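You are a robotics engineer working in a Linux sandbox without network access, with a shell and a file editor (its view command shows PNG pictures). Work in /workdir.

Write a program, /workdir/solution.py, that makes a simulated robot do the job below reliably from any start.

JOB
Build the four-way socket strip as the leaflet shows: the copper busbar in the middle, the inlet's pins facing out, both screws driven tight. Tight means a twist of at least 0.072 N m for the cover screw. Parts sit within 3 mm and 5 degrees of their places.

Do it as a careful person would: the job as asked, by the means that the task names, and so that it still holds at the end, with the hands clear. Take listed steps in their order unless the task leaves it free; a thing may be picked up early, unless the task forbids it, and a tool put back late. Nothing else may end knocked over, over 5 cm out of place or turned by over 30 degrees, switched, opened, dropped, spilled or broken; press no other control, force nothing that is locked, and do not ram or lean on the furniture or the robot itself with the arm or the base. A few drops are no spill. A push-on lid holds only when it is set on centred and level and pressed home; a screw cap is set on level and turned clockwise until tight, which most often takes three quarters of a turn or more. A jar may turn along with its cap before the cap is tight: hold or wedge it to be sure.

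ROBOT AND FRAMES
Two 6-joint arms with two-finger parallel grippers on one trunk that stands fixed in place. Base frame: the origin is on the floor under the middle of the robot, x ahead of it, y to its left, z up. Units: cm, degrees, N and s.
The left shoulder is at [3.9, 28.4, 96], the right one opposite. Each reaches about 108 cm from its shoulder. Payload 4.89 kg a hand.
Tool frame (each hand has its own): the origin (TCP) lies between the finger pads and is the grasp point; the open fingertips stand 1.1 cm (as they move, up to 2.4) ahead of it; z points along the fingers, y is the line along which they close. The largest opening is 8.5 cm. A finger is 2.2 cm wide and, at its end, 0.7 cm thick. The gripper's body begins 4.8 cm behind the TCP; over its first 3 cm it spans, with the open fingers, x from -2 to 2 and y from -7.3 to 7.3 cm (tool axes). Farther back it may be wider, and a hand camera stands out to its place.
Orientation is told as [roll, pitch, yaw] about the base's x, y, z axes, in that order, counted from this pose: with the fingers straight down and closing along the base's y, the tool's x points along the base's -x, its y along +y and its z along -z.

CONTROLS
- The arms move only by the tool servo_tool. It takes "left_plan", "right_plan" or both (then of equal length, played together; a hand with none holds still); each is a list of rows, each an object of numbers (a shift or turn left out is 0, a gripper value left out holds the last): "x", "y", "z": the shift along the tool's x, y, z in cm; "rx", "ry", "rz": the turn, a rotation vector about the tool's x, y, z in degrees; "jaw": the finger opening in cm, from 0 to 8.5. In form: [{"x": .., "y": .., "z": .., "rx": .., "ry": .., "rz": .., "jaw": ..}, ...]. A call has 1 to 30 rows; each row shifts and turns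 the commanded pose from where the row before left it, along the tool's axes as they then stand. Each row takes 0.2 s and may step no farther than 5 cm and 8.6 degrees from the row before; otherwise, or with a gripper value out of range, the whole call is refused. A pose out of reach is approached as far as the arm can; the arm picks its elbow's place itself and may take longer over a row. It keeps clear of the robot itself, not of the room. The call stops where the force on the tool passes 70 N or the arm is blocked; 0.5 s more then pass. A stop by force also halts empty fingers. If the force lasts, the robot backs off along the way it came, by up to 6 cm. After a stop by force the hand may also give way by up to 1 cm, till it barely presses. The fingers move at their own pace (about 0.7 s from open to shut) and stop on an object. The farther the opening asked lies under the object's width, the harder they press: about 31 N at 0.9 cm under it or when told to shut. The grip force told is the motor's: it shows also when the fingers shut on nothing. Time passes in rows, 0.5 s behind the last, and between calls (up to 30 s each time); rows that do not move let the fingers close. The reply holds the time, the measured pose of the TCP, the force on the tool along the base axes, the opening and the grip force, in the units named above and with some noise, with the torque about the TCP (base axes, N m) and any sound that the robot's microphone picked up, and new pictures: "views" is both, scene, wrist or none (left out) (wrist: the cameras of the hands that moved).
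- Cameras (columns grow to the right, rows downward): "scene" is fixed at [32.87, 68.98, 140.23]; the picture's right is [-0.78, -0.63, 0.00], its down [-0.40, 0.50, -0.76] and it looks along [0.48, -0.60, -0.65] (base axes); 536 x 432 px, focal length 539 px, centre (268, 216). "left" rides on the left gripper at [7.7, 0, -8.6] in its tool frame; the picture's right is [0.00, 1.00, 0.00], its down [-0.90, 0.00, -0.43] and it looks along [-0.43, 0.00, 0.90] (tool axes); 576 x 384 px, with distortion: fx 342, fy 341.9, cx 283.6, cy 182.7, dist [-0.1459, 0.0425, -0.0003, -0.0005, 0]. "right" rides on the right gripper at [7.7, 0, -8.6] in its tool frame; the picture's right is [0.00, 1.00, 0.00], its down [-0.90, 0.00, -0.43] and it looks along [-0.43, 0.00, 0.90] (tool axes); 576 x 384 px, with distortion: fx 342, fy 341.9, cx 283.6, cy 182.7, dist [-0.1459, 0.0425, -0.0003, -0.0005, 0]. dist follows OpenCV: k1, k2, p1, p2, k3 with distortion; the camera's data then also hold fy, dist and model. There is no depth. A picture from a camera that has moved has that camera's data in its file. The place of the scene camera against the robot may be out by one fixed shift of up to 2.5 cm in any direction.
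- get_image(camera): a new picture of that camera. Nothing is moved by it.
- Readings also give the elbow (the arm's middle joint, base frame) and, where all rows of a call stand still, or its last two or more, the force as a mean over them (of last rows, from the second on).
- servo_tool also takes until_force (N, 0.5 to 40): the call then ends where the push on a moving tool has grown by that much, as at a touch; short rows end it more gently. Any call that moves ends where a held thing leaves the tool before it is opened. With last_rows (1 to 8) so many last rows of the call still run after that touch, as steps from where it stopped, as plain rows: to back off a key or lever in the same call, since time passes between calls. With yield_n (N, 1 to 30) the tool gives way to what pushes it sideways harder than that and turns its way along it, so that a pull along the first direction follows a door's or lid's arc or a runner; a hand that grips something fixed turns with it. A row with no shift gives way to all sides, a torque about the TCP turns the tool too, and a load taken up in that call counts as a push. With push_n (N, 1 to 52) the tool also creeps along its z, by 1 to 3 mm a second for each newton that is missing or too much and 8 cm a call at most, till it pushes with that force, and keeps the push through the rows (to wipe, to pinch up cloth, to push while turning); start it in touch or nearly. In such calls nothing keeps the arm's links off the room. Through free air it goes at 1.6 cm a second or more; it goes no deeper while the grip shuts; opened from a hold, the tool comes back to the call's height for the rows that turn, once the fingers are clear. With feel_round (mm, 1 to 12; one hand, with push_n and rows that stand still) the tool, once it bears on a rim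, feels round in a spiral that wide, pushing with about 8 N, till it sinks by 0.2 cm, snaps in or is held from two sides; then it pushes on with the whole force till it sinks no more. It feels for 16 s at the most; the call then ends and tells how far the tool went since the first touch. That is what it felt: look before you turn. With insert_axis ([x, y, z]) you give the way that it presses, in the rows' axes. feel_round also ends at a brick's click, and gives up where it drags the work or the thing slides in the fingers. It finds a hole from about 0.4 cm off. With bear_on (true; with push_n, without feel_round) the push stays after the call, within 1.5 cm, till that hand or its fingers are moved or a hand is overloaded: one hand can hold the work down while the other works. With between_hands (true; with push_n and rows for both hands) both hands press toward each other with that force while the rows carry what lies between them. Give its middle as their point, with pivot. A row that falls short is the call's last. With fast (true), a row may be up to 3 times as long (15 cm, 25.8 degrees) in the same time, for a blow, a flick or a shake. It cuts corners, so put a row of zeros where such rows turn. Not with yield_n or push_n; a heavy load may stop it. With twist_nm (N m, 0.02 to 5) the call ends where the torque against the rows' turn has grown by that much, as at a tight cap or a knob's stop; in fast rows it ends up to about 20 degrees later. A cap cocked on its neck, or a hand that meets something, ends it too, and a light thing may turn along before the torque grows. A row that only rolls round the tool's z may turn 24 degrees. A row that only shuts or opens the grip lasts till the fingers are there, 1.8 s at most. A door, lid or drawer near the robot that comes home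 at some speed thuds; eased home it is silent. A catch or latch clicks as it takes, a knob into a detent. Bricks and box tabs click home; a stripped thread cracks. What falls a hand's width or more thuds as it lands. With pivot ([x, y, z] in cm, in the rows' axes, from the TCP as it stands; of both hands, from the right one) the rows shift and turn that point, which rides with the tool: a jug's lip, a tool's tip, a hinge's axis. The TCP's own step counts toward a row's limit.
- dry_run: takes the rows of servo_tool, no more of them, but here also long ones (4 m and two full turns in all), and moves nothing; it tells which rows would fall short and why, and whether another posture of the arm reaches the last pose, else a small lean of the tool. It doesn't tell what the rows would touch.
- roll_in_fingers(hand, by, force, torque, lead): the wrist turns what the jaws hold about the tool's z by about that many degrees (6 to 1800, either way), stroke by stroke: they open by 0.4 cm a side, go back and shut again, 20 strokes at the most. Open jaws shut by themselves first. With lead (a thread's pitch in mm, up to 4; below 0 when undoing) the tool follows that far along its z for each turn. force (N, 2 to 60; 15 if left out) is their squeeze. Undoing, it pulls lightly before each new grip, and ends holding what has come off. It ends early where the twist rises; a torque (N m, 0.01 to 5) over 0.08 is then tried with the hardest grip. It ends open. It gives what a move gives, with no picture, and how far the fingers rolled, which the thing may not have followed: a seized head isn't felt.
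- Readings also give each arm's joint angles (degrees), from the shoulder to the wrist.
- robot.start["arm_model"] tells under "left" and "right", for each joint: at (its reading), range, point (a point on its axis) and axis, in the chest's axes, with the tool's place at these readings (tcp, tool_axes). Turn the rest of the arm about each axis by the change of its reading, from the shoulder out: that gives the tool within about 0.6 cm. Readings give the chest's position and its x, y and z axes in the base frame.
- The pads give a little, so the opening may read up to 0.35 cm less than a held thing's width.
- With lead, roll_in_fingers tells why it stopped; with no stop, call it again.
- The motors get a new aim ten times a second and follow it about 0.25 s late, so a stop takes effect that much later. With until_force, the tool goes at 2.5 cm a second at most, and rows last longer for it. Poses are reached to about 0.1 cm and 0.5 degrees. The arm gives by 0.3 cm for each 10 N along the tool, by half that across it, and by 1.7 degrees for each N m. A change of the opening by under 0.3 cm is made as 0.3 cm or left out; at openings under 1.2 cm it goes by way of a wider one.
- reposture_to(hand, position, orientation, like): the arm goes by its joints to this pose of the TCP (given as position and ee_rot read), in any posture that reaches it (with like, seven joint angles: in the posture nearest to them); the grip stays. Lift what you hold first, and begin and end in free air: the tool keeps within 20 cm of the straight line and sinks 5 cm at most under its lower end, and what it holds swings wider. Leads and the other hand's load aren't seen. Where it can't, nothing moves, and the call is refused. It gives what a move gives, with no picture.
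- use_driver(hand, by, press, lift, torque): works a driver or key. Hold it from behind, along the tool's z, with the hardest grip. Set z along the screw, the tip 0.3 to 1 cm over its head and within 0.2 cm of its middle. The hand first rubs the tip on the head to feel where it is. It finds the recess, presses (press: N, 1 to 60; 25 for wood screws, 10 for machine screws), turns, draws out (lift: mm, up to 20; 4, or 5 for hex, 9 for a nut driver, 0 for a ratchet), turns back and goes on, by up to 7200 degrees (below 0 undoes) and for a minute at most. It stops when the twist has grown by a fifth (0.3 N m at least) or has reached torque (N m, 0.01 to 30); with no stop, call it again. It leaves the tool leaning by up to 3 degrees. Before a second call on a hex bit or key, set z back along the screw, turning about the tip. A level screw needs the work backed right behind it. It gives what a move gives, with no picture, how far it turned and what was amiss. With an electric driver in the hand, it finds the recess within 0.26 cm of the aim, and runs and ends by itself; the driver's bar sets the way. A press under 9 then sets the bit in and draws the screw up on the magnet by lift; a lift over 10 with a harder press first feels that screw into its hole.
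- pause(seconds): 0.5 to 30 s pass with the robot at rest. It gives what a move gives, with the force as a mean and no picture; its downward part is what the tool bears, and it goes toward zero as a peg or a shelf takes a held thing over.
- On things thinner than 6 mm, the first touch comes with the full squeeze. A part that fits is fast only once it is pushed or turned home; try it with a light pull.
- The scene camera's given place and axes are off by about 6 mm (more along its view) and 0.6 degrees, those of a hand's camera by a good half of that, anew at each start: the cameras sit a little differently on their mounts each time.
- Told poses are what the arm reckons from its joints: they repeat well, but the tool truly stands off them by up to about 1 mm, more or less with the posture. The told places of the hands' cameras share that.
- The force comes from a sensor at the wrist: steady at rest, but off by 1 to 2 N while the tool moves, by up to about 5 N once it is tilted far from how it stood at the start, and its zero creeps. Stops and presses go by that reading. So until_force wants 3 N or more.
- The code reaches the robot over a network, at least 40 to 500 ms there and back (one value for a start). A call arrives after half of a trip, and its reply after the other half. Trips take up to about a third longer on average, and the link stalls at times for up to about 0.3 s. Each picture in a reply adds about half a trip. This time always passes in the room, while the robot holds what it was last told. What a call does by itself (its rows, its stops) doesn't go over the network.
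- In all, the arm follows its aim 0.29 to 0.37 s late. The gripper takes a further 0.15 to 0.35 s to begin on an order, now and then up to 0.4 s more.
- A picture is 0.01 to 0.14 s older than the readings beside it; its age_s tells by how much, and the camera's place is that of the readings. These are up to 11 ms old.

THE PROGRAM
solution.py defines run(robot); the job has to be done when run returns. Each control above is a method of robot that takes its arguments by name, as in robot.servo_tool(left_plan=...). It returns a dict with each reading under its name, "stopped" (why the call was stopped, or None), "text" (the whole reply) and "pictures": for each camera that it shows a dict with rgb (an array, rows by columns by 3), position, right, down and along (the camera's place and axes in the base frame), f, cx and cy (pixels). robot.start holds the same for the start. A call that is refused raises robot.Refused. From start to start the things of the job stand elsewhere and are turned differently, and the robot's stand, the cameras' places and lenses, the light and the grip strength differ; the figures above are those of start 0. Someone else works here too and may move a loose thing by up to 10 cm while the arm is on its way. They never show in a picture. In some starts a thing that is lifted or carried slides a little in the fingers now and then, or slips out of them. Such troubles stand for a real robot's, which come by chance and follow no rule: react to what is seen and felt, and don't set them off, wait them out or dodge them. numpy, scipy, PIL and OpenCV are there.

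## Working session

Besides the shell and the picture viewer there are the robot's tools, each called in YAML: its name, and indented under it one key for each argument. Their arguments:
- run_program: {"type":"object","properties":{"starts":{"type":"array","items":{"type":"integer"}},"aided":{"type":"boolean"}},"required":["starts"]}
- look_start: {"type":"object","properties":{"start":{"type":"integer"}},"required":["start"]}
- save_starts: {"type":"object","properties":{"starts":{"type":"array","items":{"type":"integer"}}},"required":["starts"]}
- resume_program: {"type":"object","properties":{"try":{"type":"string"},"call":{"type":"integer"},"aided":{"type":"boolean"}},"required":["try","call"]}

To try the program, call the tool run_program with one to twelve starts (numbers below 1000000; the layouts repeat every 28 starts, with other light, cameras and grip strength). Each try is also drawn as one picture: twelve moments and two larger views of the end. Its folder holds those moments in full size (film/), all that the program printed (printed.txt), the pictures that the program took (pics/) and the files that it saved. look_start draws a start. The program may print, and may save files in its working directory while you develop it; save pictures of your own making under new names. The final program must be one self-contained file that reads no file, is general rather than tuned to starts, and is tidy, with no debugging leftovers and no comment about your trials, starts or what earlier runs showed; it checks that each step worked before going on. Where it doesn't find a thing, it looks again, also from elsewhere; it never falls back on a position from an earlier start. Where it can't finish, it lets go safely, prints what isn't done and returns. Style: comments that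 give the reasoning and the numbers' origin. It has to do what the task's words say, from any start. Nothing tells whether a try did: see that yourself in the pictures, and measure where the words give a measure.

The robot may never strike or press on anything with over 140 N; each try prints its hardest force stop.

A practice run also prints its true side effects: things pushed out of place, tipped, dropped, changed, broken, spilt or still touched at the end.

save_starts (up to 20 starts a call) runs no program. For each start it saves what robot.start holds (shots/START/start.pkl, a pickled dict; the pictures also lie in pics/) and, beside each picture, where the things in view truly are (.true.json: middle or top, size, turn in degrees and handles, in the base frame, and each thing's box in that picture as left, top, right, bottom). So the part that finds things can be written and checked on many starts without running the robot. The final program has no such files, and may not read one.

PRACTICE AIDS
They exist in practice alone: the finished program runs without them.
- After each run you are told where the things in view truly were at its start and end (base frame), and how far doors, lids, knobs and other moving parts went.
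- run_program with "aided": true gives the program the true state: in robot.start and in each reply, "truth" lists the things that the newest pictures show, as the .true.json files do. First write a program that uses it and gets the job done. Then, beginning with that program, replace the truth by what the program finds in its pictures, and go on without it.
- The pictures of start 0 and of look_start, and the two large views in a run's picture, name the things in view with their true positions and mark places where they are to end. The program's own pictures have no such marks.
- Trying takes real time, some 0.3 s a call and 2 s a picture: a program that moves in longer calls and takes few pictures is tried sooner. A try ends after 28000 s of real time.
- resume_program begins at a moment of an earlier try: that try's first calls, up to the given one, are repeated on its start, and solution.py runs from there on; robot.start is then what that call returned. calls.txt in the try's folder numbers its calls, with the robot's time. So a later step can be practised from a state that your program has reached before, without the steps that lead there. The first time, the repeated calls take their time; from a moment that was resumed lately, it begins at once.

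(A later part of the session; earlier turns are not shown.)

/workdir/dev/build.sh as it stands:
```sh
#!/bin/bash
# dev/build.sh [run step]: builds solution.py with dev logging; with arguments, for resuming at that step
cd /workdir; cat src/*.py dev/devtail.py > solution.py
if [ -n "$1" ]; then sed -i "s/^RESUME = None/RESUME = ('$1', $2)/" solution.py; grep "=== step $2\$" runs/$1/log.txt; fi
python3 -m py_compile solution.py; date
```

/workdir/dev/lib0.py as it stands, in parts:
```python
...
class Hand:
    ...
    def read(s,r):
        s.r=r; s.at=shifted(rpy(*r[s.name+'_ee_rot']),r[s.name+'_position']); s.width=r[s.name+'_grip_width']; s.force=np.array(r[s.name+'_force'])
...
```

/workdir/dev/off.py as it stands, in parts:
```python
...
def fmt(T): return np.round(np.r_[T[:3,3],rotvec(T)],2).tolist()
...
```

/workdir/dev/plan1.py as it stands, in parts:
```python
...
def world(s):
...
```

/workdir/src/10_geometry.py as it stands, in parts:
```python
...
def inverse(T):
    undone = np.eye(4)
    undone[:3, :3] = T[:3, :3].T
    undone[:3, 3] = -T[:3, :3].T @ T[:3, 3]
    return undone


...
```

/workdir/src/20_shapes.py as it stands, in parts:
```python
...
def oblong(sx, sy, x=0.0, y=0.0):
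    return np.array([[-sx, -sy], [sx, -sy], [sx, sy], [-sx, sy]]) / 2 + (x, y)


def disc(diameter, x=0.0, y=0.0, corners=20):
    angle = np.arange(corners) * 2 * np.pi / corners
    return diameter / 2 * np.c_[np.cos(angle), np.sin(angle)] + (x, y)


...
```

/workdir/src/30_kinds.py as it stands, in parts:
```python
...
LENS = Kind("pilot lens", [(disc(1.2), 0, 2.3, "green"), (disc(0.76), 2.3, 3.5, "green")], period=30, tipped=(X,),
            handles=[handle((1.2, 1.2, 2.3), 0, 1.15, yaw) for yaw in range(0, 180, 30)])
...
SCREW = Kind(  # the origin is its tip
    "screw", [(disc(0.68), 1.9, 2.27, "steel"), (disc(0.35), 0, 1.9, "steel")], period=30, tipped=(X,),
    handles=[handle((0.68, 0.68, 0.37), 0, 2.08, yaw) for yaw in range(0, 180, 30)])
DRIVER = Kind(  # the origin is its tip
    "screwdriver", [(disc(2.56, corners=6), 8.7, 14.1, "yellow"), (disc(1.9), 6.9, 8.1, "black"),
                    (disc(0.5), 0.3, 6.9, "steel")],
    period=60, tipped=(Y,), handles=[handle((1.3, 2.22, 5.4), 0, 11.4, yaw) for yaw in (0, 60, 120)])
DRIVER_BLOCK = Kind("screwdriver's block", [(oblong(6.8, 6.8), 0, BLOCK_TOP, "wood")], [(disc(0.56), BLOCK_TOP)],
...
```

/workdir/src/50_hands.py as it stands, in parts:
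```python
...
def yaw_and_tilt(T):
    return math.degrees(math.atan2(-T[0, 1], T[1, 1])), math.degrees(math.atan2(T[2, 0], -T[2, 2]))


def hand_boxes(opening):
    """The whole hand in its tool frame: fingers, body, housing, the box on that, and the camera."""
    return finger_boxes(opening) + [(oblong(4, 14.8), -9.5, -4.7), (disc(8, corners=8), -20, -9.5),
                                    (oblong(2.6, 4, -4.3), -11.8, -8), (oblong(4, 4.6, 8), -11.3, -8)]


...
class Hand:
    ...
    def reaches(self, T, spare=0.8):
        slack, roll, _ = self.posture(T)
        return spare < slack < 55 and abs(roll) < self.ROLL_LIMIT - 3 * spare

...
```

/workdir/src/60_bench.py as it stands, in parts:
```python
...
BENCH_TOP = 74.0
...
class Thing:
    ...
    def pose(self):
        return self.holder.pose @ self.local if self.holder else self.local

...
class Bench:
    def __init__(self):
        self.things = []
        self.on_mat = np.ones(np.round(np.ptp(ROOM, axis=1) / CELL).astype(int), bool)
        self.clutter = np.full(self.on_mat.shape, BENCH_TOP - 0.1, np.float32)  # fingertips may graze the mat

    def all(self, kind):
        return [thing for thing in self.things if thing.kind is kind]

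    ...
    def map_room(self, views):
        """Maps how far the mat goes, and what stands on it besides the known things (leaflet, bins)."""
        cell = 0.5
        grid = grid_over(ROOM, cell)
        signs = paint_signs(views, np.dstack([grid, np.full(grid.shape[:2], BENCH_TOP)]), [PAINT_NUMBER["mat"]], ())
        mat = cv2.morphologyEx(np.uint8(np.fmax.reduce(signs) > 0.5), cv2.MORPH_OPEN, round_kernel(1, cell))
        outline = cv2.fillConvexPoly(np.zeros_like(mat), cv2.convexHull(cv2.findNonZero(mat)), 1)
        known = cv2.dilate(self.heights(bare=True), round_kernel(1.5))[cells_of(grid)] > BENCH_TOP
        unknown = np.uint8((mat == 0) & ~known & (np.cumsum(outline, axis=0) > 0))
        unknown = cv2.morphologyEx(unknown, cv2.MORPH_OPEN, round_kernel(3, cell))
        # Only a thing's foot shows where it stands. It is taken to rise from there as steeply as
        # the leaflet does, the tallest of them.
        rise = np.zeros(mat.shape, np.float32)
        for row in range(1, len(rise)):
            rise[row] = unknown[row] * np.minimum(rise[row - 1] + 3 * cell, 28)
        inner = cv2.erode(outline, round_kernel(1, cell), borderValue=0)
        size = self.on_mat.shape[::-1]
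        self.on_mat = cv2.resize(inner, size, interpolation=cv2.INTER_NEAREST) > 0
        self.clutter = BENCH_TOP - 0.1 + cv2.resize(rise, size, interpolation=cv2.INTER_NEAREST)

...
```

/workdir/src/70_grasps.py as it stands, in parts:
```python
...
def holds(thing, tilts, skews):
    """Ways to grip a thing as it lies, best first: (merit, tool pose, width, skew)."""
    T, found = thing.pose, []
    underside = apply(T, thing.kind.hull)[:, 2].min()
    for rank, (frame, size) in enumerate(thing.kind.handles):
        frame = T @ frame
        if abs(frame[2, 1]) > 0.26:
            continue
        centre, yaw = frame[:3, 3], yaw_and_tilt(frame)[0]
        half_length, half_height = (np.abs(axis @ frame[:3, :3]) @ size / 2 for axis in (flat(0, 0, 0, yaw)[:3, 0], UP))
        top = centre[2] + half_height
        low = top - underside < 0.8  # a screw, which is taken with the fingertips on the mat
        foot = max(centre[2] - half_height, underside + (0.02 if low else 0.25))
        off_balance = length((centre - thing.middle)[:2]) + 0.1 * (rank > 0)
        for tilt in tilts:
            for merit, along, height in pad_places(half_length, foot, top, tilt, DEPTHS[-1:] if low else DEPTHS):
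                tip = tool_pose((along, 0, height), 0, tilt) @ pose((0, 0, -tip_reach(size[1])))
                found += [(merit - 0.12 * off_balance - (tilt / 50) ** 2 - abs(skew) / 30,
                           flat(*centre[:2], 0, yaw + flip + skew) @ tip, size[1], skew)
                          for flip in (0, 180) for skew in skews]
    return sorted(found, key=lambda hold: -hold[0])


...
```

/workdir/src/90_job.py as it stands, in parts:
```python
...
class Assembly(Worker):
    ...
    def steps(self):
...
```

```bash
cd /workdir && export OMP_NUM_THREADS=1 OPENBLAS_NUM_THREADS=1 && cat > tmp/dbg1.py <<'EOF'
import sys; sys.argv=['x']
exec(open('/workdir/dev/plan1.py').read())
w=world(0)
st=w.steps()
for s in st[:19]: s()
print(w.line)
sc=w.bench.all(SCREW)[0]
print(fmt(sc.pose), [fmt(r) for r in SCREW.rests])
H=holds(sc,(60,55),(0,))
print(len(H))
for h in H[:8]: print(round(h[0],2),fmt(h[1]),yaw_and_tilt(h[1]),h[2], [hd.reaches(h[1]) for hd in w.hands], fmt(inverse(h[1])@sc.pose))
for f,s in SCREW.handles: print((sc.pose@f)[2,1])
EOF
python3 tmp/dbg1.py
```

```text
['bra:l-0@0.8', 'bra:l-0@0.8', 'cop:l-0@1.1', 'ins:l0@1.0', 'ins:l-0@1.0', 'ins:l-0@1.0', 'ins:l0@1.0', 'shu:r0@0.4', 'shu:r0@0.4', '(shr:r-25s30>40)', 'shu:r0@0.4', 'shu:r-0@0.4', 'sur:l-0@0.9', 'cut:r-10@1.1', 'pil:l-0@0.6', 'inl:r-20@1.9', 'roc:l-0@0.9', '(bae:r-0>12)', 'cov:l-0@0.8']
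[93.41, -1.33, 74.17, 47.88, 72.96, -39.09] [[0.0, 0.0, 0.0, 0.0, 0.0, 0.0], [-1.12, 0.18, 0.17, 13.31, 84.05, 0.0]]
20
-2.02 [95.15, -4.05, 76.29, -60.95, -112.78, -31.73] (-56.772574766991504, 55.0) 0.68 [np.False_, np.False_] [0.11, 0.03, 3.86, -11.41, -149.57, 4.15]
-2.02 [93.88, -2.11, 76.29, 123.69, -66.84, 64.39] (123.22742523300849, 55.0) 0.68 [True, np.False_] [-2.26, -0.03, 0.47, -58.54, 3.48, -160.99]
-2.17 [95.19, -4.11, 76.29, -60.95, -112.78, -31.73] (-56.772574766991504, 55.0) 0.68 [np.False_, np.False_] [0.16, 0.03, 3.92, -11.41, -149.57, 4.15]
-2.17 [93.84, -2.05, 76.29, 123.69, -66.84, 64.39] (123.22742523300849, 55.0) 0.68 [True, np.False_] [-2.22, -0.03, 0.53, -58.54, 3.48, -160.99]
-2.25 [95.2, -4.12, 76.17, -58.59, -108.43, -33.83] (-56.772574766991504, 59.99999999999999) 0.68 [np.False_, np.False_] [-0.07, 0.03, 3.86, -11.84, -154.54, 3.73]
-2.25 [93.84, -2.04, 76.17, 119.62, -64.64, 69.06] (123.22742523300849, 59.99999999999999) 0.68 [True, np.False_] [-2.15, -0.03, 0.28, -51.44, 2.91, -163.31]
-2.25 [95.11, -3.98, 76.29, -60.95, -112.78, -31.73] (-56.772574766991504, 55.0) 0.68 [np.False_, np.False_] [0.07, 0.03, 3.8, -11.41, -149.57, 4.15]
-2.25 [93.93, -2.18, 76.29, 123.69, -66.84, 64.39] (123.22742523300849, 55.0) 0.68 [True, np.False_] [-2.31, -0.03, 0.4, -58.54, 3.48, -160.99]
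0.1558621637197869
0.6270181210007099
0.9301650791198126
0.9840750554611303
0.7743029154000258
0.35705693446042036
```

```bash
cd /workdir && export OMP_NUM_THREADS=1 OPENBLAS_NUM_THREADS=1 && python3 - <<'EOF'
import re
def sub(f,a,b):
    s=open(f).read(); assert s.count(a)==1,(f,a,s.count(a)); open(f,'w').write(s.replace(a,b))
sub('src/20_shapes.py',"""    angle = np.arange(corners) * 2 * np.pi / corners
""","""    angle = (np.arange(corners) + 0.5) * 2 * np.pi / corners
""")
sub('src/30_kinds.py',"for yaw in (0, 60, 120)])","for yaw in (30, 90, 150)])")
sub('src/50_hands.py',"(disc(8, corners=8), -20, -9.5)","(oblong(8, 8), -20, -9.5)")
sub('src/60_bench.py',"BENCH_TOP - 0.1, np.float32)","BENCH_TOP - 0.2, np.float32)")
sub('src/60_bench.py',"self.clutter = BENCH_TOP - 0.1 +","self.clutter = BENCH_TOP - 0.2 +")
sub('src/70_grasps.py',"""        top = centre[2] + half_height
        low = top - underside < 0.8  # a screw, which is taken with the fingertips on the mat
        foot = max(centre[2] - half_height, underside + (0.02 if low else 0.25))
""","""        low = centre[2] + half_height - underside < 0.8  # a screw is taken with the fingertips on the mat
        foot, top = ((underside + 0.02, centre[2] + 0.1) if low
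                     else (max(centre[2] - half_height, underside + 0.25), centre[2] + half_height))
""")
EOF
cat dev/t1.py; python3 - <<'EOF'
exec(open('/workdir/dev/off.py').read())
print([fmt(r) for r in SCREW.rests],[fmt(r) for r in LENS.rests],[fmt(r) for r in DRIVER.rests])
EOF
```

```text
exec(open('/workdir/dev/off.py').read())
NAME={'strip base':BASE,'brass busbar':BRASS,'copper busbar':COPPER,'socket insert':INSERT,'safety shutter':SHUTTER,'power inlet':INLET,'overload cutout':CUTOUT,'surge block':SURGE_BLOCK,'rocker unit':ROCKER}
for s in map(int,sys.argv[1:]):
    vs=survey(s); B=Bench(); t=time.time(); B.map_room(vs); miss=B.take_stock(vs); B.map_room(vs)
    print(s,f'{time.time()-t:.0f}s',miss,' '.join(f'{t.kind.name[:5]} {t.quality*100:.0f}' for t in B.things if t.quality<.45))
    for th in truth(s):
        k=NAME.get(th['name'])
        if not k: continue
        d=[(length(t.pose[:2,3]-th['centre'][:2]),wrap(yaw_of(t.pose)-th['yaw'],k.period)) for t in B.all(k)]
        d=min(d) if d else (99,0)
        if d[0]>.4 or abs(d[1])>12: print('     MISS',th['name'],th['centre'],np.round(d,1))
    pickle.dump([(t.kind.name,t.pose) for t in B.things],open(f'/workdir/tmp/found{s}.pkl','wb'))
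    np.savez_compressed(f'/workdir/tmp/room{s}.npz',on_mat=B.on_mat,clutter=B.clutter)
    h=B.heights()-74; im=np.dstack([np.clip(h*9,0,255),B.on_mat*70,np.clip(h*60,0,255)]).astype(np.uint8); cv2.imwrite(f'/workdir/tmp/room{s}.png',cv2.resize(im[::-1,::-1],None,fx=.25,fy=.25,interpolation=cv2.INTER_AREA))
[[0.0, 0.0, 0.0, 0.0, 0.0, 0.0], [-1.13, 0.0, 0.17, 0.0, 85.1, 0.0]] [[0.0, 0.0, 0.0, 0.0, 0.0, 0.0], [-1.75, 0.0, 0.59, 0.0, 90.0, 0.0]] [[0.0, 0.0, 0.0, 0.0, 0.0, 0.0], [0.0, -7.15, 0.21, -82.99, 0.0, 0.0]]
```

```bash
cd /workdir && export OMP_NUM_THREADS=1 OPENBLAS_NUM_THREADS=1 && (time python3 dev/t1.py $(seq 0 13) > tmp/t1a.txt) 2>&1 | grep real & cd /workdir; export OMP_NUM_THREADS=1 OPENBLAS_NUM_THREADS=1; python3 dev/t1.py $(seq 14 27) > tmp/t1b.txt; wait; cat tmp/t1a.txt tmp/t1b.txt
```

```text
real	5m29.820s
0 22s [] screw 37
1 24s [] screw 42
2 25s [] 
3 20s [] 
4 22s [] screw 40 rocke 42 pilot 35
5 22s [] screw 38
6 23s [] screw 44
7 26s [] 
8 26s [] screw 39
9 23s [] 
10 23s [] 
11 26s [] screw 40 rocke 37
12 23s [] 
13 22s [] screw 38
14 21s [] 
15 22s [] screw 37 rocke 38
16 25s [] screw 44
17 22s [] screw 43 coppe 45
18 21s [] 
19 24s [] 
20 21s [] 
21 22s [] screw 39
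22 25s [] 
23 22s [] screw 43
24 26s [] screw 28
25 28s [] screw 43
26 24s [] screw 38
27 26s [] screw 44
```

```bash
cd /workdir && export OMP_NUM_THREADS=1 OPENBLAS_NUM_THREADS=1 && (timeout 560 python3 dev/plan1.py $(seq 0 13) > tmp/p1a.txt 2>&1 &  timeout 560 python3 dev/plan1.py $(seq 14 27) > tmp/p1b.txt 2>&1; wait); cat tmp/p1a.txt tmp/p1b.txt
```

```text
0 23s cop:l-0 (shr:r-25s30>41) (bae:r-0>12) cov:l0 (scw:l25>15) scr:r55 (scw:r-15>21) scr:r55 scr:r0
1 19s cop:l-20 (int:l0>21) cov:r-0 (scw:r-0>28) scr:l55 (scw:r-25>34) scr:r55 scr:r-0
2 48s (cor:l-35s15>29) cop:r0 cov:r-20 (scw:r0>17) scr:r55 scr:r55 scr:r-0
3 16s cop:l-20 cov:r0 (scw:r0>27) scr:r55 (scw:r-0>36) scr:r55 scr:r0
4 11s cop:r0 cov:r-0 (scw:r0>27) scr:r55 scr:r55 scr:r0
5 7s cop:l0 cov:r0 (scw:r0>30) scr:r55 (scw:r-15>43) scr:r55 scr:r0
6 18s cop:l-0 (bae:r-0>10) cov:r-20 (scw:r-35s-30>41) scr:l55 (scw:r-15>53) scr:r55 (sck:r25>39) scr:r0 (sck:r25>39)
7 14s cop:l0 cov:r0 (scw:r-0>24) scr:r55 (scw:r0>30) scr:r55 scr:r0
8 11s cop:l0 cov:l-20 (scw:l-35s30>32) scr:r55 (scw:r42>23) scr:r55 scr:r0
9 13s cop:l-0 cov:r-0 (scw:r0s-15>15) scr:l55 !!no hand can take the screw where it lies
10 17s cop:l-0 (int:l-42>36) cov:r-0 scr:r55 (scw:r-25>21) scr:l55 (sck:r25>51) scr:r0 (sck:r25>50)
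11 19s cop:l-0 (shr:r-35>45) cov:r-0 (scw:r0>5) scr:l55 scr:r55 (sck:r25>46) scr:r0 (sck:r25>46)
12 16s cop:l-0 cov:r0 (scw:r-0>14) scr:r55 (scw:r-0>28) scr:l55 scr:r0
13 16s cop:r0 (suk:l-35>21) cov:r0 scr:l55 scr:r55 scr:r0
14 17s cop:l0 cov:l20 (scw:l-0s45>14) scr:r55 (scw:r-15>14) scr:r55 scr:r-0
15 17s cop:l0 cov:r-0 (scw:l-15>22) scr:r55 (scw:r35>38) scr:r55 scr:r-0
16 21s cop:l-0 cov:r-10 scr:r55 !!no hand can take the screw where it lies
17 37s (cor:l-47s30>48) cop:r0 (int:l-15>20) cov:r-0 scr:r55 (scw:r-42s-15>44) scr:r55 scr:r0
18 10s cop:l-0 cov:r0 (scw:r0>8) scr:r55 scr:r55 scr:r0
19 16s cop:l-0 cov:r0 (scw:r0>28) scr:l55 !!no hand can take the screw where it lies
20 26s cop:l-0 (int:l-35>34) (shr:r0>27) (bae:l0>18) (cor:r-35>11) cov:l0 (scw:r35>41) scr:l55 (scw:r-35s15>37) scr:r55 (sck:r25>57) scr:r-0 (sck:r25>57)
21 14s cop:l0 cov:r-0 (scw:r-25>27) scr:r55 (scw:r-0>33) scr:l55 scr:r0
22 13s cop:l-10 cov:r0 (scw:r-0>14) scr:l55 scr:r55 scr:r0
23 13s cop:l0 cov:r0 (scw:r0>19) scr:r55 (scw:r-0>25) scr:r55 (sck:r25>49) scr:r0 (sck:r25>49)
24 18s cop:r0 (int:l-35>40) cov:r0 (scw:l-15>29) scr:r55 scr:l55 scr:r-0
25 16s cop:l-0 cov:r-0 (scw:r0>29) scr:r55 (scw:r35>33) scr:r55 scr:r-0
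26 18s cop:l-0 (shr:r-42s-30>41) (bae:r0>8) cov:r10 scr:r55 (scw:r15>34) scr:r55 scr:r0
27 20s cop:l0 cov:r10 (scw:r-0>26) scr:l55 (scw:r0>32) scr:l55 (sck:r-35>63) scr:r0 (sck:r25>62)
```

```bash
cd /workdir && dev/build.sh
```

```text
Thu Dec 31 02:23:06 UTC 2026
```

run_program:
  starts: [0,3]

```text
start 0: the program ran to its end; ended at 289 s after 109 calls; force stops 0; side effects: none; picture: runs/017_start0/film.png
truly, at the start (base frame, cm): strip base middle [76.9, 6.6, 75.7], turned -95.0 degrees; brass busbar middle [64.5, 37.6, 75.2], turned -92.0 degrees; copper busbar middle [85.8, 28.8, 74.8], turned 176.0 degrees; brass busbar middle [68.1, 37.6, 75.2], turned -92.0 degrees; socket insert middle [80.8, 46.0, 75.1], turned 136.0 degrees; safety shutter middle [67.9, -41.9, 74.5], turned -32.0 degrees; socket insert middle [84.9, 36.0, 75.1], turned 180.0 degrees; safety shutter middle [62.6, 7.9, 74.5], turned -84.0 degrees; socket insert middle [68.8, 16.4, 75.1], turned 10.0 degrees; safety shutter middle [105.0, -25.4, 74.5], turned -93.0 degrees; socket insert middle [94.5, 35.2, 75.1], turned -29.0 degrees; safety shutter middle [76.5, -22.0, 74.5], turned -64.0 degrees; power inlet middle [69.5, -35.9, 75.2], turned -32.0 degrees; overload cutout middle [81.6, -24.0, 75.8], turned 178.0 degrees; surge block middle [62.7, -6.9, 75.1], turned 127.0 degrees; rocker unit middle [61.2, -27.6, 75.9], turned -62.0 degrees
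truly, at the end (base frame, cm): strip base middle [76.9, 6.7, 75.7], turned -96.0 degrees; brass busbar middle [77.8, 1.8, 75.2], turned -96.0 degrees; copper busbar middle [76.4, 1.9, 75.2], turned 84.0 degrees; brass busbar middle [75.1, 2.1, 75.2], turned -96.0 degrees; socket insert middle [80.8, 46.0, 75.1], turned 136.0 degrees; safety shutter middle [67.9, -41.9, 74.5], turned -32.0 degrees; socket insert middle [84.9, 36.0, 75.1], turned 180.0 degrees; safety shutter middle [62.6, 7.9, 74.5], turned -84.0 degrees; socket insert middle [69.4, 24.5, 75.1], turned 9.0 degrees; socket insert middle [94.5, 35.2, 75.1], turned -29.0 degrees; power inlet middle [69.5, -35.9, 75.2], turned -32.0 degrees; overload cutout middle [81.6, -24.0, 75.8], turned 178.0 degrees; surge block middle [62.7, -6.9, 75.1], turned 127.0 degrees; rocker unit middle [61.2, -27.6, 75.9], turned -62.0 degrees; pilot lens middle [68.6, -17.5, 75.8], turned 27.0 degrees; strip cover middle [88.0, 6.1, 75.5], turned 88.0 degrees
^^^^^^^^^^^^^^^^^^^^^^^^
  File "solution.py", line 1311, in fit_part
    grasp = self.fetch(part, plan)
  File "solution.py", line 1168, in fetch
    elif self.take(thing, grasp):
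         ~~~~~~~~~^^^^^^^^^^^^^^
  File "solution.py", line 1158, in take
    raise Setback(f"the {thing.kind.name} is not in the jaws as it should be")
<run_path>.Setback: the insert is not in the jaws as it should be

end 289.1 109 33

start 3: the program ran to its end; ended at 994 s after 445 calls; force stops 1, the hardest at 70 N; side effects: way screw0 is still touched; picture: runs/017_start3/film.png
truly, at the start (base frame, cm): strip base middle [76.9, -21.5, 75.7], turned -89.0 degrees; brass busbar middle [74.5, 12.0, 75.2], turned -71.0 degrees; copper busbar middle [81.3, 14.4, 75.2], turned -71.0 degrees; brass busbar middle [77.9, 13.2, 75.2], turned -71.0 degrees; socket insert middle [65.6, 2.1, 75.1], turned 160.0 degrees; safety shutter middle [67.6, -30.3, 74.5], turned 114.0 degrees; socket insert middle [91.7, 9.4, 75.1], turned 4.0 degrees; safety shutter middle [101.1, -36.5, 74.5], turned -52.0 degrees; socket insert middle [65.3, -6.1, 75.1], turned -17.0 degrees; safety shutter middle [66.8, -62.6, 74.5], turned -139.0 degrees; socket insert middle [64.2, 23.6, 75.1], turned 38.0 degrees; safety shutter middle [62.1, -36.6, 74.5], turned -54.0 degrees; power inlet middle [60.7, -28.0, 75.2], turned -77.0 degrees; overload cutout middle [81.4, -41.0, 75.8], turned 29.0 degrees; surge block middle [69.6, -40.9, 75.1], turned 37.0 degrees; rocker unit middle [76.1, -46.0, 75.9], turned 10.0 degrees
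truly, at the end (base frame, cm): strip base middle [74.8, -21.6, 75.7], turned -92.0 degrees; safety shutter middle [74.7, -24.2, 76.9], turned 88.0 degrees; safety shutter middle [74.7, -28.5, 76.9], turned -92.0 degrees; safety shutter middle [74.9, -19.8, 76.9], turned -92.0 degrees; safety shutter middle [74.5, -32.9, 76.9], turned -92.0 degrees; power inlet middle [75.2, -6.6, 75.6], turned -91.0 degrees; rocker unit middle [75.1, -12.4, 76.3], turned 88.0 degrees; pilot lens middle [73.3, -15.3, 76.2], turned 100.0 degrees; strip cover middle [74.8, -21.6, 76.2], turned -92.0 degrees; cover screw middle [81.7, -43.9, 101.1], turned 160.0 degrees; cover screw middle [83.8, -36.9, 74.3], turned -155.0 degrees; cross screwdriver middle [93.5, -54.5, 81.9], turned -87.0 degrees; screw holder middle [87.8, -43.0, 74.8], turned -90.0 degrees; screwdriver holder middle [93.5, -54.5, 76.7], turned -87.0 degrees
ind is DRIVER_BLOCK else self.base, [view])
           ~~~~~~~~~~~~^^^^^^^^^^^^^^^^^^^^^^^^^^^^^^^^^^^^^^^^^^^^^^^^^^^^^^^^^^^^^^
  File "solution.py", line 1114, in confirm
    self.find_again(thing, views)
    ~~~~~~~~~~~~~~~^^^^^^^^^^^^^^
  File "solution.py", line 1135, in find_again
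    raise Setback(f"the {kind.name} is nowhere to be seen")
<run_path>.Setback: the base is nowhere to be seen

end 993.4 445 101
```

```bash
cd /workdir && tail -22 runs/017_start0/log.txt | cut -c1-260 | head -12; echo ------; sed -n '/=== step 12/,$p' runs/017_start3/log.txt | cut -c1-250
```

```text
289s c109 p33 Traceback (most recent call last):
  File "solution.py", line 1463, in run
    try: _run(_R(robot))
         ~~~~^^^^^^^^^^^
  File "solution.py", line 1391, in run
    Assembly(robot).work()
    ~~~~~~~~~~~~~~~~~~~~^^
  File "solution.py", line 1385, in work
    step()
    ~~~~^^
  File "solution.py", line 1370, in <lambda>
    return lambda: self.fit_part(kind, self.base, pose((x, y, POCKET_FLOOR)))
------
628s c276 p64 === step 12
628s c276 p64 plan surge block right tool[-0.0, -0.0, 3.3] open 3.2 goal[77.5, -9.2, 77.7] yt[88.0, -0.0]
631s c278 p65 confirm surge block 0.81 [-0.15 -0.06 -0.00 | 0.0 -0.0 -0.5] 0.81 0.81
639s c282 p65 gripped surge block 1.21 1.20 [-0.04 -0.01 0.03 | 0.1 0.3 -0.0]
644s c285 p66 held surge block 0.09 [0.05 -0.01 0.00 | 0.0 -0.0 -0.0] 0.03 [-0.31 0.02 -0.22 | 0.0 0.0 -0.0]
644s c285 p66 confirm base 0.95 [-0.10 0.03 -0.00 | -0.0 -0.0 0.1] 0.95 0.55
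648s c288 p67 held surge block 0.08 [0.05 0.00 0.00 | 0.0 -0.0 -0.0] 0.10 [-0.18 0.01 0.32 | 0.0 0.4 -0.0]
648s c288 p67 confirm base 0.92 [0.03 0.02 -0.00 | -0.0 0.0 0.0] 0.92 0.92
648s c288 p67 settled [-0.01 0.02 0.02 | -0.1 0.0 -0.1]
651s c289 p67 touch gap 0.71 [-0.04 0.05 -0.71 | -0.1 0.0 -0.1] [0.0, -0.6, 0.9]
655s c290 p67    >> the right tool went since the first touch: [-0.01, -0.14, -0.71]
655s c290 p67    >> stopped in row 3 (right hand): it sank and bears again, or is held from two sides; the commanded pose is now the measured one
657s c291 p67 felt -0.01 [0.10 0.02 0.01 | -0.4 0.0 0.2] [-0.2, -0.1, 0.9]
661s c294 p68 seated 0.54 [0.00 0.15 0.02 | -0.0 -0.0 -0.4]
661s c294 p68 === step 13
661s c294 p68 plan cutout right tool[0.0, -0.0, 3.3] open 3.4 goal[74.9, -9.0, 77.7] yt[178.0, -0.0]
665s c296 p69 confirm cutout 0.68 [0.03 -0.14 0.00 | 0.0 0.0 0.4] 0.68 0.68
673s c300 p69 gripped cutout 1.40 1.40 [-0.07 0.02 0.05 | 0.4 0.1 -0.0]
678s c303 p70 held cutout 0.55 [0.17 -0.04 0.00 | -0.0 -0.0 -0.0] 0.67 [-0.20 -0.04 0.48 | -0.0 1.4 -0.0]
678s c303 p70 confirm base 0.67 [-0.05 -0.13 0.00 | -0.0 0.0 0.3] 0.26 0.67
682s c306 p71 held cutout 0.42 [-0.00 -0.02 0.00 | 0.0 -0.0 -0.0] 0.49 [-0.31 0.00 0.41 | -0.0 1.1 0.0]
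682s c306 p71 confirm base 0.67 [-0.03 0.02 0.00 | -0.0 0.0 -0.1] 0.67 0.51
692s c311 p71 settled [-0.03 -0.03 -0.02 | -0.0 0.2 -0.2]
694s c312 p71 touch gap 0.70 [0.02 -0.01 -0.70 | -0.0 0.2 -0.2] [0.2, 0.4, 0.7]
700s c313 p71    >> the right tool went since the first touch: [0.25, -0.11, -0.7]
700s c313 p71    >> stopped in row 3 (right hand): it sank and bears again, or is held from two sides; the commanded pose is now the measured one
702s c314 p71 felt -0.00 [0.27 0.07 0.00 | 0.1 -0.4 0.3] [0.8, 0.4, 0.8]
706s c317 p72 seated 0.62 [-0.09 0.00 0.02 | -0.0 -0.0 -0.7]
706s c317 p72 === step 14
706s c317 p72 plan pilot lens right tool[-0.0, -0.0, 3.0] open 3.2 goal[74.2, -14.9, 77.4] yt[-2.0, 0.0]
724s c320 p73 confirm pilot lens 0.75 [-0.20 0.16 -0.00 | -0.0 0.0 -3.9] 0.72 0.75
731s c324 p73 gripped pilot lens 1.21 1.20 [0.01 -0.03 0.02 | 0.4 -0.1 -0.2]
737s c327 p74 held pilot lens 0.15 [-0.01 0.01 -0.00 | -0.0 0.0 0.0] 0.07 [0.16 0.00 0.96 | 0.0 -5.3 0.0]
737s c327 p74 confirm base 0.58 [0.11 -0.12 0.00 | 0.0 0.0 0.0] 0.58 0.58
741s c330 p75 held pilot lens 0.07 [-0.06 0.01 -0.00 | -0.0 0.0 0.0] 0.00 [-3.97 0.07 5.69 | -0.0 3.4 0.0]
741s c330 p75 confirm base 0.68 [-0.00 -0.01 0.00 | 0.0 0.0 0.0] 0.68 0.68
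748s c334 p75 settled [0.02 0.02 -0.01 | 0.1 -0.0 0.1]
753s c335 p75 touch gap 0.14 [-0.01 0.06 -0.14 | 0.1 -0.0 0.1] [0.3, 0.1, 0.9]
757s c338 p76 seated 0.55 [0.01 -0.04 -0.17 | -0.0 0.0 -1.8]
757s c338 p76 === step 15
757s c338 p76 plan inlet right tool[0.0, -0.0, 3.05] open 4.8 goal[76.0, -6.3, 77.4] yt[-92.0, 0.0]
761s c340 p77 confirm inlet 0.71 [-0.09 -0.13 -0.00 | 0.0 -0.0 1.7] 0.71 0.61 0.71 0.61
769s c344 p77 gripped inlet 2.79 2.80 [0.03 -0.03 -0.00 | 0.1 0.3 -0.1]
775s c347 p78 held inlet 0.42 [0.12 0.01 0.00 | 0.0 -0.0 0.0] 0.53 [1.25 -0.04 -1.08 | -0.0 -9.9 -0.0]
775s c347 p78 confirm base 0.68 [-0.05 0.04 0.00 | -0.0 0.0 0.0] 0.68 0.68
778s c350 p79 held inlet 0.46 [0.09 0.02 0.00 | 0.0 -0.0 0.0] 0.45 [0.77 -0.03 -0.95 | -0.0 9.1 0.0]
778s c350 p79 confirm base 0.53 [-0.05 0.03 0.00 | -0.0 -0.0 0.0] 0.53 0.53
784s c353 p79 settled [-0.02 -0.02 0.02 | 0.0 -0.0 0.0]
787s c354 p79 touch gap 0.71 [0.04 0.05 -0.71 | 0.0 -0.0 0.0] [0.2, 0.4, 1.5]
791s c355 p79    >> the right tool went since the first touch: [0.06, 0.09, -0.63]
791s c355 p79    >> stopped in row 3 (right hand): it sank and bears again, or is held from two sides; the commanded pose is now the measured one
792s c356 p79 felt 0.05 [0.12 0.11 -0.05 | 0.0 -0.0 0.2] [0.4, 0.9, 0.8]
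796s c359 p80 seated 0.83 [0.12 -0.08 -0.02 | 0.0 -0.0 -0.2]
796s c359 p80 === step 16
796s c359 p80 plan rocker right tool[0.0, 0.0, 3.24] open 5.0 goal[75.9, -12.0, 77.6] yt[88.0, -0.0]
801s c361 p81 confirm rocker 0.58 [-0.03 -0.01 0.00 | 0.0 0.0 0.4] 0.58 0.58
810s c365 p81 gripped rocker 3.01 3.00 [-0.03 -0.04 -0.04 | -0.0 -0.1 0.1]
817s c368 p82 held rocker 0.36 [0.04 -0.03 -0.00 | 0.0 0.0 -0.0] 0.34 [-0.34 -0.03 0.12 | 0.0 8.1 -0.0]
817s c368 p82 confirm base 0.83 [0.20 0.03 -0.00 | -0.0 0.0 0.0] 0.83 0.83
820s c371 p83 held rocker 0.30 [-0.00 -0.01 -0.00 | -0.0 0.0 -0.0] 0.23 [0.64 -0.02 0.26 | 0.0 2.5 -0.0]
820s c371 p83 confirm base 0.79 [0.02 -0.02 0.00 | -0.0 0.0 -0.1] 0.79 0.79
830s c376 p83 settled [0.03 0.04 0.01 | 0.1 -0.1 0.2]
832s c377 p83 touch gap 0.71 [-0.00 0.03 -0.71 | 0.1 -0.1 0.2] [0.4, 0.1, 1.2]
836s c378 p83    >> the right tool went since the first touch: [-0.03, -0.15, -0.7]
836s c378 p83    >> stopped in row 3 (right hand): it sank and bears again, or is held from two sides; the commanded pose is now the measured one
838s c379 p83 felt 0.02 [0.13 0.05 -0.02 | 0.0 0.0 -0.4] [-0.1, 0.4, 1.1]
842s c382 p84 seated 0.11 [-0.02 0.02 0.22 | 0.0 0.0 0.9]
842s c382 p84 === step 17
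842s c382 p84 === step 18
842s c382 p84 plan cover right tool[0.0, 0.0, 2.19] open 7.8 goal[75.6, -21.4, 76.9] yt[-92.0, 0.0]
849s c384 p85 confirm cover 0.73 [-0.04 -0.12 0.00 | 0.0 -0.0 0.2] 0.73 0.73
858s c388 p85 gripped cover 5.89 5.80 [-0.04 -0.02 0.04 | -0.1 -0.3 0.4]
863s c391 p86 held cover 0.85 [0.18 -0.03 -0.01 | -0.0 0.0 0.1] 0.85 [0.19 -0.03 -0.02 | -0.0 0.0 0.1]
863s c391 p86 confirm base 0.90 [-0.13 -0.21 0.00 | 0.0 -0.0 1.2] 0.29 0.90
869s c394 p86 settled [0.02 0.00 -0.06 | -0.1 0.1 -0.2]
871s c395 p86 touch gap 0.48 [0.08 0.01 -0.48 | -0.0 0.5 -0.2] [-0.1, 0.4, 0.2]
887s c396 p86    >> the right tool went since the first touch: [-0.65, -0.3, -0.28]
887s c396 p86    >> stopped in row 3 (right hand): it sank and bears again, or is held from two sides; the commanded pose is now the measured one
889s c397 p86 felt -0.03 [-0.21 -0.62 0.03 | -0.3 -1.6 1.1] [0.0, -0.2, 1.2]
893s c400 p87 seated 0.24 [0.35 0.03 0.14 | 0.0 -0.0 -0.8]
893s c400 p87 === step 19
893s c400 p87 plan screw None
893s c400 p87 move screw right tool[-2.05, -0.0, 2.26] open 2.7 goal[66.5, -15.8, 76.4] yt[-120.0, 0.0]
898s c402 p88 confirm screw 0.57 [-0.01 -0.02 -0.07 | 0.0 -0.0 -0.0] 0.57 0.56
906s c405 p88 touch on the way in 0.01
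908s c406 p88 gripped screw 0.87 0.68 [-0.01 -0.02 0.06 | -0.2 0.1 -0.0]
914s c409 p89 held screw 0.48 [0.12 0.00 0.00 | 0.0 -0.0 -0.0] 0.51 [0.38 -0.00 -0.39 | -0.0 -2.5 -0.0]
920s c411 p89 set down 0.03
924s c413 p89 plan screw right tool[-1.83, 0.0, 3.46] open 2.7 goal[75.4, -16.9, 80.5] yt[89.0, -30.0]
926s c415 p90 confirm screw 0.63 [0.01 -0.10 0.09 | -1.0 -0.0 0.1] 0.63 0.55
934s c418 p90 touch on the way in -0.02
936s c419 p90 gripped screw 0.87 0.68 [-0.01 0.01 -0.02 | -0.0 0.1 0.2]
947s c423 p91 held screw 0.19 [-0.11 -0.00 -0.00 | -0.0 0.0 0.0] 0.19 [-0.24 0.02 -0.43 | 0.0 13.3 0.0]
947s c423 p91 confirm base 0.00 [0.00 0.00 0.00 | 0.0 0.0 0.0] 0.00 0.00
963s c428 p93 find again base 0.21 [102.70 -2.16 74.00 | 0.0 0.0 -96.5]
993s c445 p101 find again base 0.22 [103.07 -2.13 74.00 | 0.0 0.0 -95.3]
993s c445 p101 Traceback (most recent call last):
  File "solution.py", line 1463, in run
    try: _run(_R(robot))
         ~~~~^^^^^^^^^^^
  File "solution.py", line 1391, in run
    Assembly(robot).work()
    ~~~~~~~~~~~~~~~~~~~~^^
  File "solution.py", line 1385, in work
    step()
    ~~~~^^
  File "solution.py", line 1376, in <lambda>
    return lambda: self.fit_part(SCREW, self.base, pose((x, 0, COVER_SEAT + 2.95 - 0.6)), 0.6, (60, 55))
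                   ~~~~~~~~~~~~~^^^^^^^^^^^^^^^^^^^^^^^^^^^^^^^^^^^^^^^^^^^^^^^^^^^^^^^^^^^^^^^^^^^^^^^^
  File "solution.py", line 1312, in fit_part
    self.push_in(part, holder, inverse(holder.pose) @ grasp.goal, depth)
    ~~~~~~~~~~~~^^^^^^^^^^^^^^^^^^^^^^^^^^^^^^^^^^^^^^^^^^^^^^^^^^^^^^^^
  File "solution.py", line 1280, in push_in
    if not self.aim_at(part, holder):
           ~~~~~~~~~~~^^^^^^^^^^^^^^
  File "solution.py", line 1266, in aim_at
    return self.confirm(holder if holder.kind is DRIVER_BLOCK else self.base, [view])
           ~~~~~~~~~~~~^^^^^^^^^^^^^^^^^^^^^^^^^^^^^^^^^^^^^^^^^^^^^^^^^^^^^^^^^^^^^^
  File "solution.py", line 1114, in confirm
    self.find_again(thing, views)
    ~~~~~~~~~~~~~~~^^^^^^^^^^^^^^
  File "solution.py", line 1135, in find_again
    raise Setback(f"the {kind.name} is nowhere to be seen")
<run_path>.Setback: the base is nowhere to be seen
```

View /workdir/runs/017_start3/film.png

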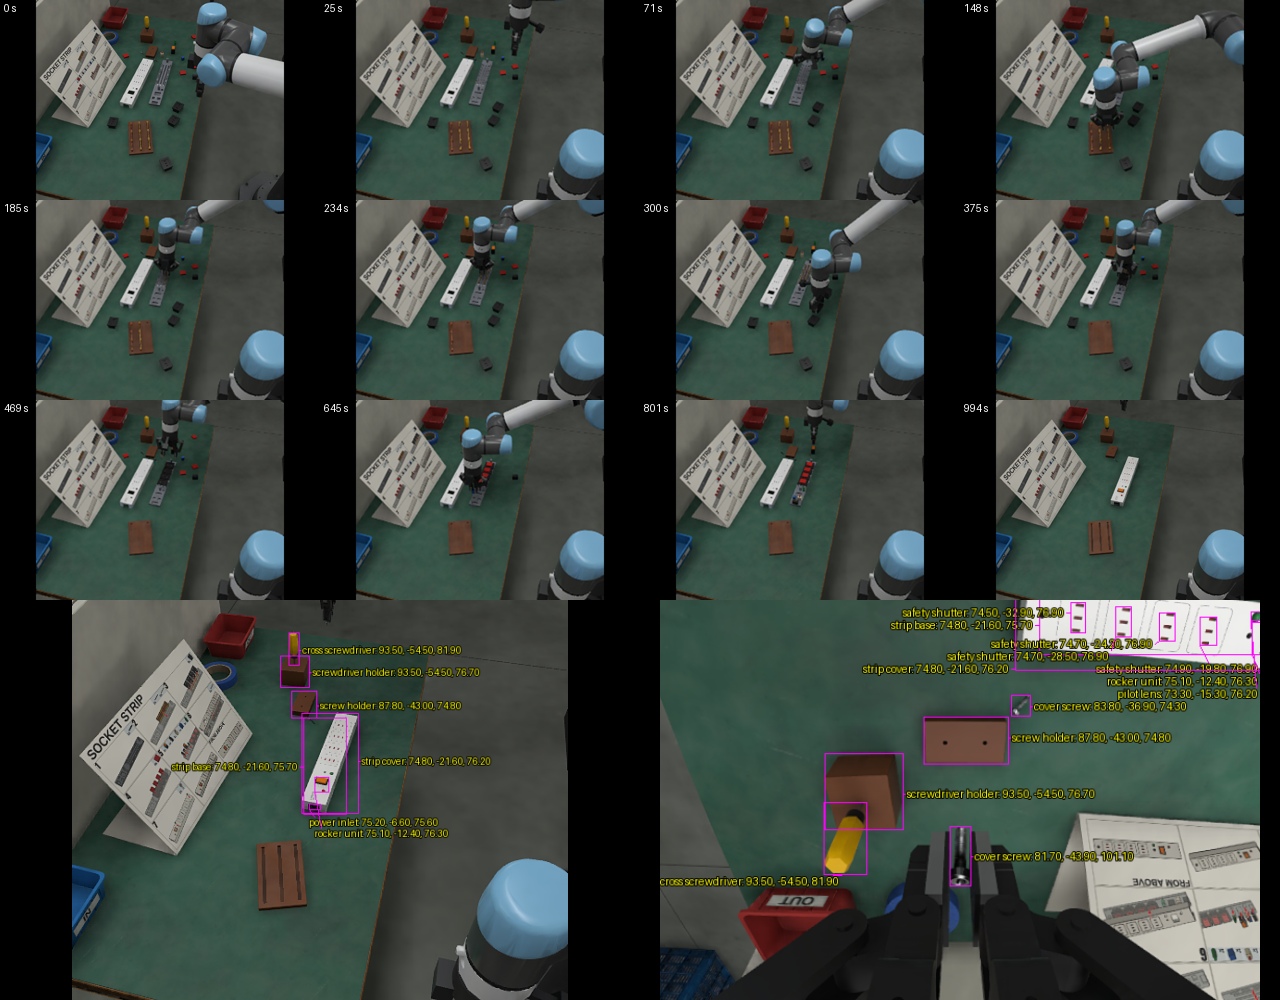

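```bash
cd /workdir && grep -n -i "force\|blocked\|>>" runs/017_start3/log.txt | cut -c1-220 | head -40; echo; grep -v '^ ' runs/017_start0/log.txt | tail -12 | cut -c1-250; grep -n -i "70\|stop" runs/017_start3/calls.txt | head; head -5 runs/017_start3/calls.txt | cut -c1-300
```

```text
14:182s c62 p23    >> the right tool went since the first touch: [-0.26, 0.39, -0.46]
15:182s c62 p23    >> stopped in row 3 (right hand): the force on the tool passed its limit at 70 N (the readings are from after the stop); the commanded pose is now the measured one
28:232s c85 p27    >> the right tool went since the first touch: [-0.34, -0.16, -0.56]
29:232s c85 p27    >> stopped in row 3 (right hand): it sank and bears again, or is held from two sides; the commanded pose is now the measured one
42:284s c104 p31    >> the right tool went since the first touch: [-0.27, -0.01, -0.18]
55:329s c127 p35    >> the right tool went since the first touch: [-0.07, -0.1, -0.71]
56:329s c127 p35    >> stopped in row 3 (right hand): it sank and bears again, or is held from two sides; the commanded pose is now the measured one
69:375s c150 p39    >> the right tool went since the first touch: [0.06, 0.18, -0.71]
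70:375s c150 p39    >> stopped in row 3 (right hand): it sank and bears again, or is held from two sides; the commanded pose is now the measured one
83:417s c170 p43    >> the right tool went since the first touch: [0.04, -0.38, -0.7]
84:417s c170 p43    >> stopped in row 3 (right hand): it sank and bears again, or is held from two sides; the commanded pose is now the measured one
97:463s c192 p47    >> the right tool went since the first touch: [-0.16, 0.12, -0.7]
98:463s c192 p47    >> stopped in row 3 (right hand): it sank and bears again, or is held from two sides; the commanded pose is now the measured one
144:622s c272 p63    >> the right tool went since the first touch: [0.04, -0.17, -0.19]
145:622s c272 p63    >> stopped in row 3 (right hand): it sank and bears again, or is held from two sides; the commanded pose is now the measured one
158:655s c290 p67    >> the right tool went since the first touch: [-0.01, -0.14, -0.71]
159:655s c290 p67    >> stopped in row 3 (right hand): it sank and bears again, or is held from two sides; the commanded pose is now the measured one
172:700s c313 p71    >> the right tool went since the first touch: [0.25, -0.11, -0.7]
173:700s c313 p71    >> stopped in row 3 (right hand): it sank and bears again, or is held from two sides; the commanded pose is now the measured one
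197:791s c355 p79    >> the right tool went since the first touch: [0.06, 0.09, -0.63]
198:791s c355 p79    >> stopped in row 3 (right hand): it sank and bears again, or is held from two sides; the commanded pose is now the measured one
211:836s c378 p83    >> the right tool went since the first touch: [-0.03, -0.15, -0.7]
212:836s c378 p83    >> stopped in row 3 (right hand): it sank and bears again, or is held from two sides; the commanded pose is now the measured one
224:887s c396 p86    >> the right tool went since the first touch: [-0.65, -0.3, -0.28]
225:887s c396 p86    >> stopped in row 3 (right hand): it sank and bears again, or is held from two sides; the commanded pose is now the measured one

251s c93 p31 held copper busbar 0.62 [-0.01 0.01 0.00 | 0.0 -0.0 -0.1] 0.69 [0.09 0.00 0.08 | 0.0 -2.8 -0.1]
251s c93 p31 confirm base 0.93 [-0.02 0.01 0.00 | -0.0 -0.0 -0.0] 0.93 0.92
262s c98 p31 settled [-0.02 -0.03 -0.00 | -0.2 -0.0 0.2]
267s c99 p31 touch gap 0.00 [-0.04 0.02 -0.00 | -0.1 -0.2 0.2] [0.0, 0.5, 1.5]
272s c102 p32 seated 0.84 [-0.07 0.04 -0.18 | -0.0 0.0 -0.1]
272s c102 p32 === step 4
272s c102 p32 plan insert left tool[0.0, -0.0, 3.14] open 6.7 goal[77.0, 8.5, 77.5] yt[85.0, 0.0]
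277s c104 p33 confirm insert 0.48 [-0.07 -0.03 -0.00 | -0.0 0.0 -0.2] 0.48 0.48
287s c108 p33 gripped insert 0.00 4.70 [-0.05 0.04 -0.04 | 0.1 -0.1 -0.2]
289s c109 p33 Traceback (most recent call last):
<run_path>.Setback: the insert is not in the jaws as it should be

70:70 196.1 s servo_tool
149:149 370.2 s servo_tool
170:170 416.6 s servo_tool
270:270 607.0 s servo_tool
313:313 700.2 s servo_tool
314:314 702.0 s servo_tool
315:315 703.8 s servo_tool
316:316 706.2 s servo_tool
317:317 706.4 s get_image
370:370 820.0 s servo_tool
1 2.2 s servo_tool
2 5.4 s servo_tool
3 5.5 s get_image
4 8.6 s servo_tool
5 8.8 s get_image
```

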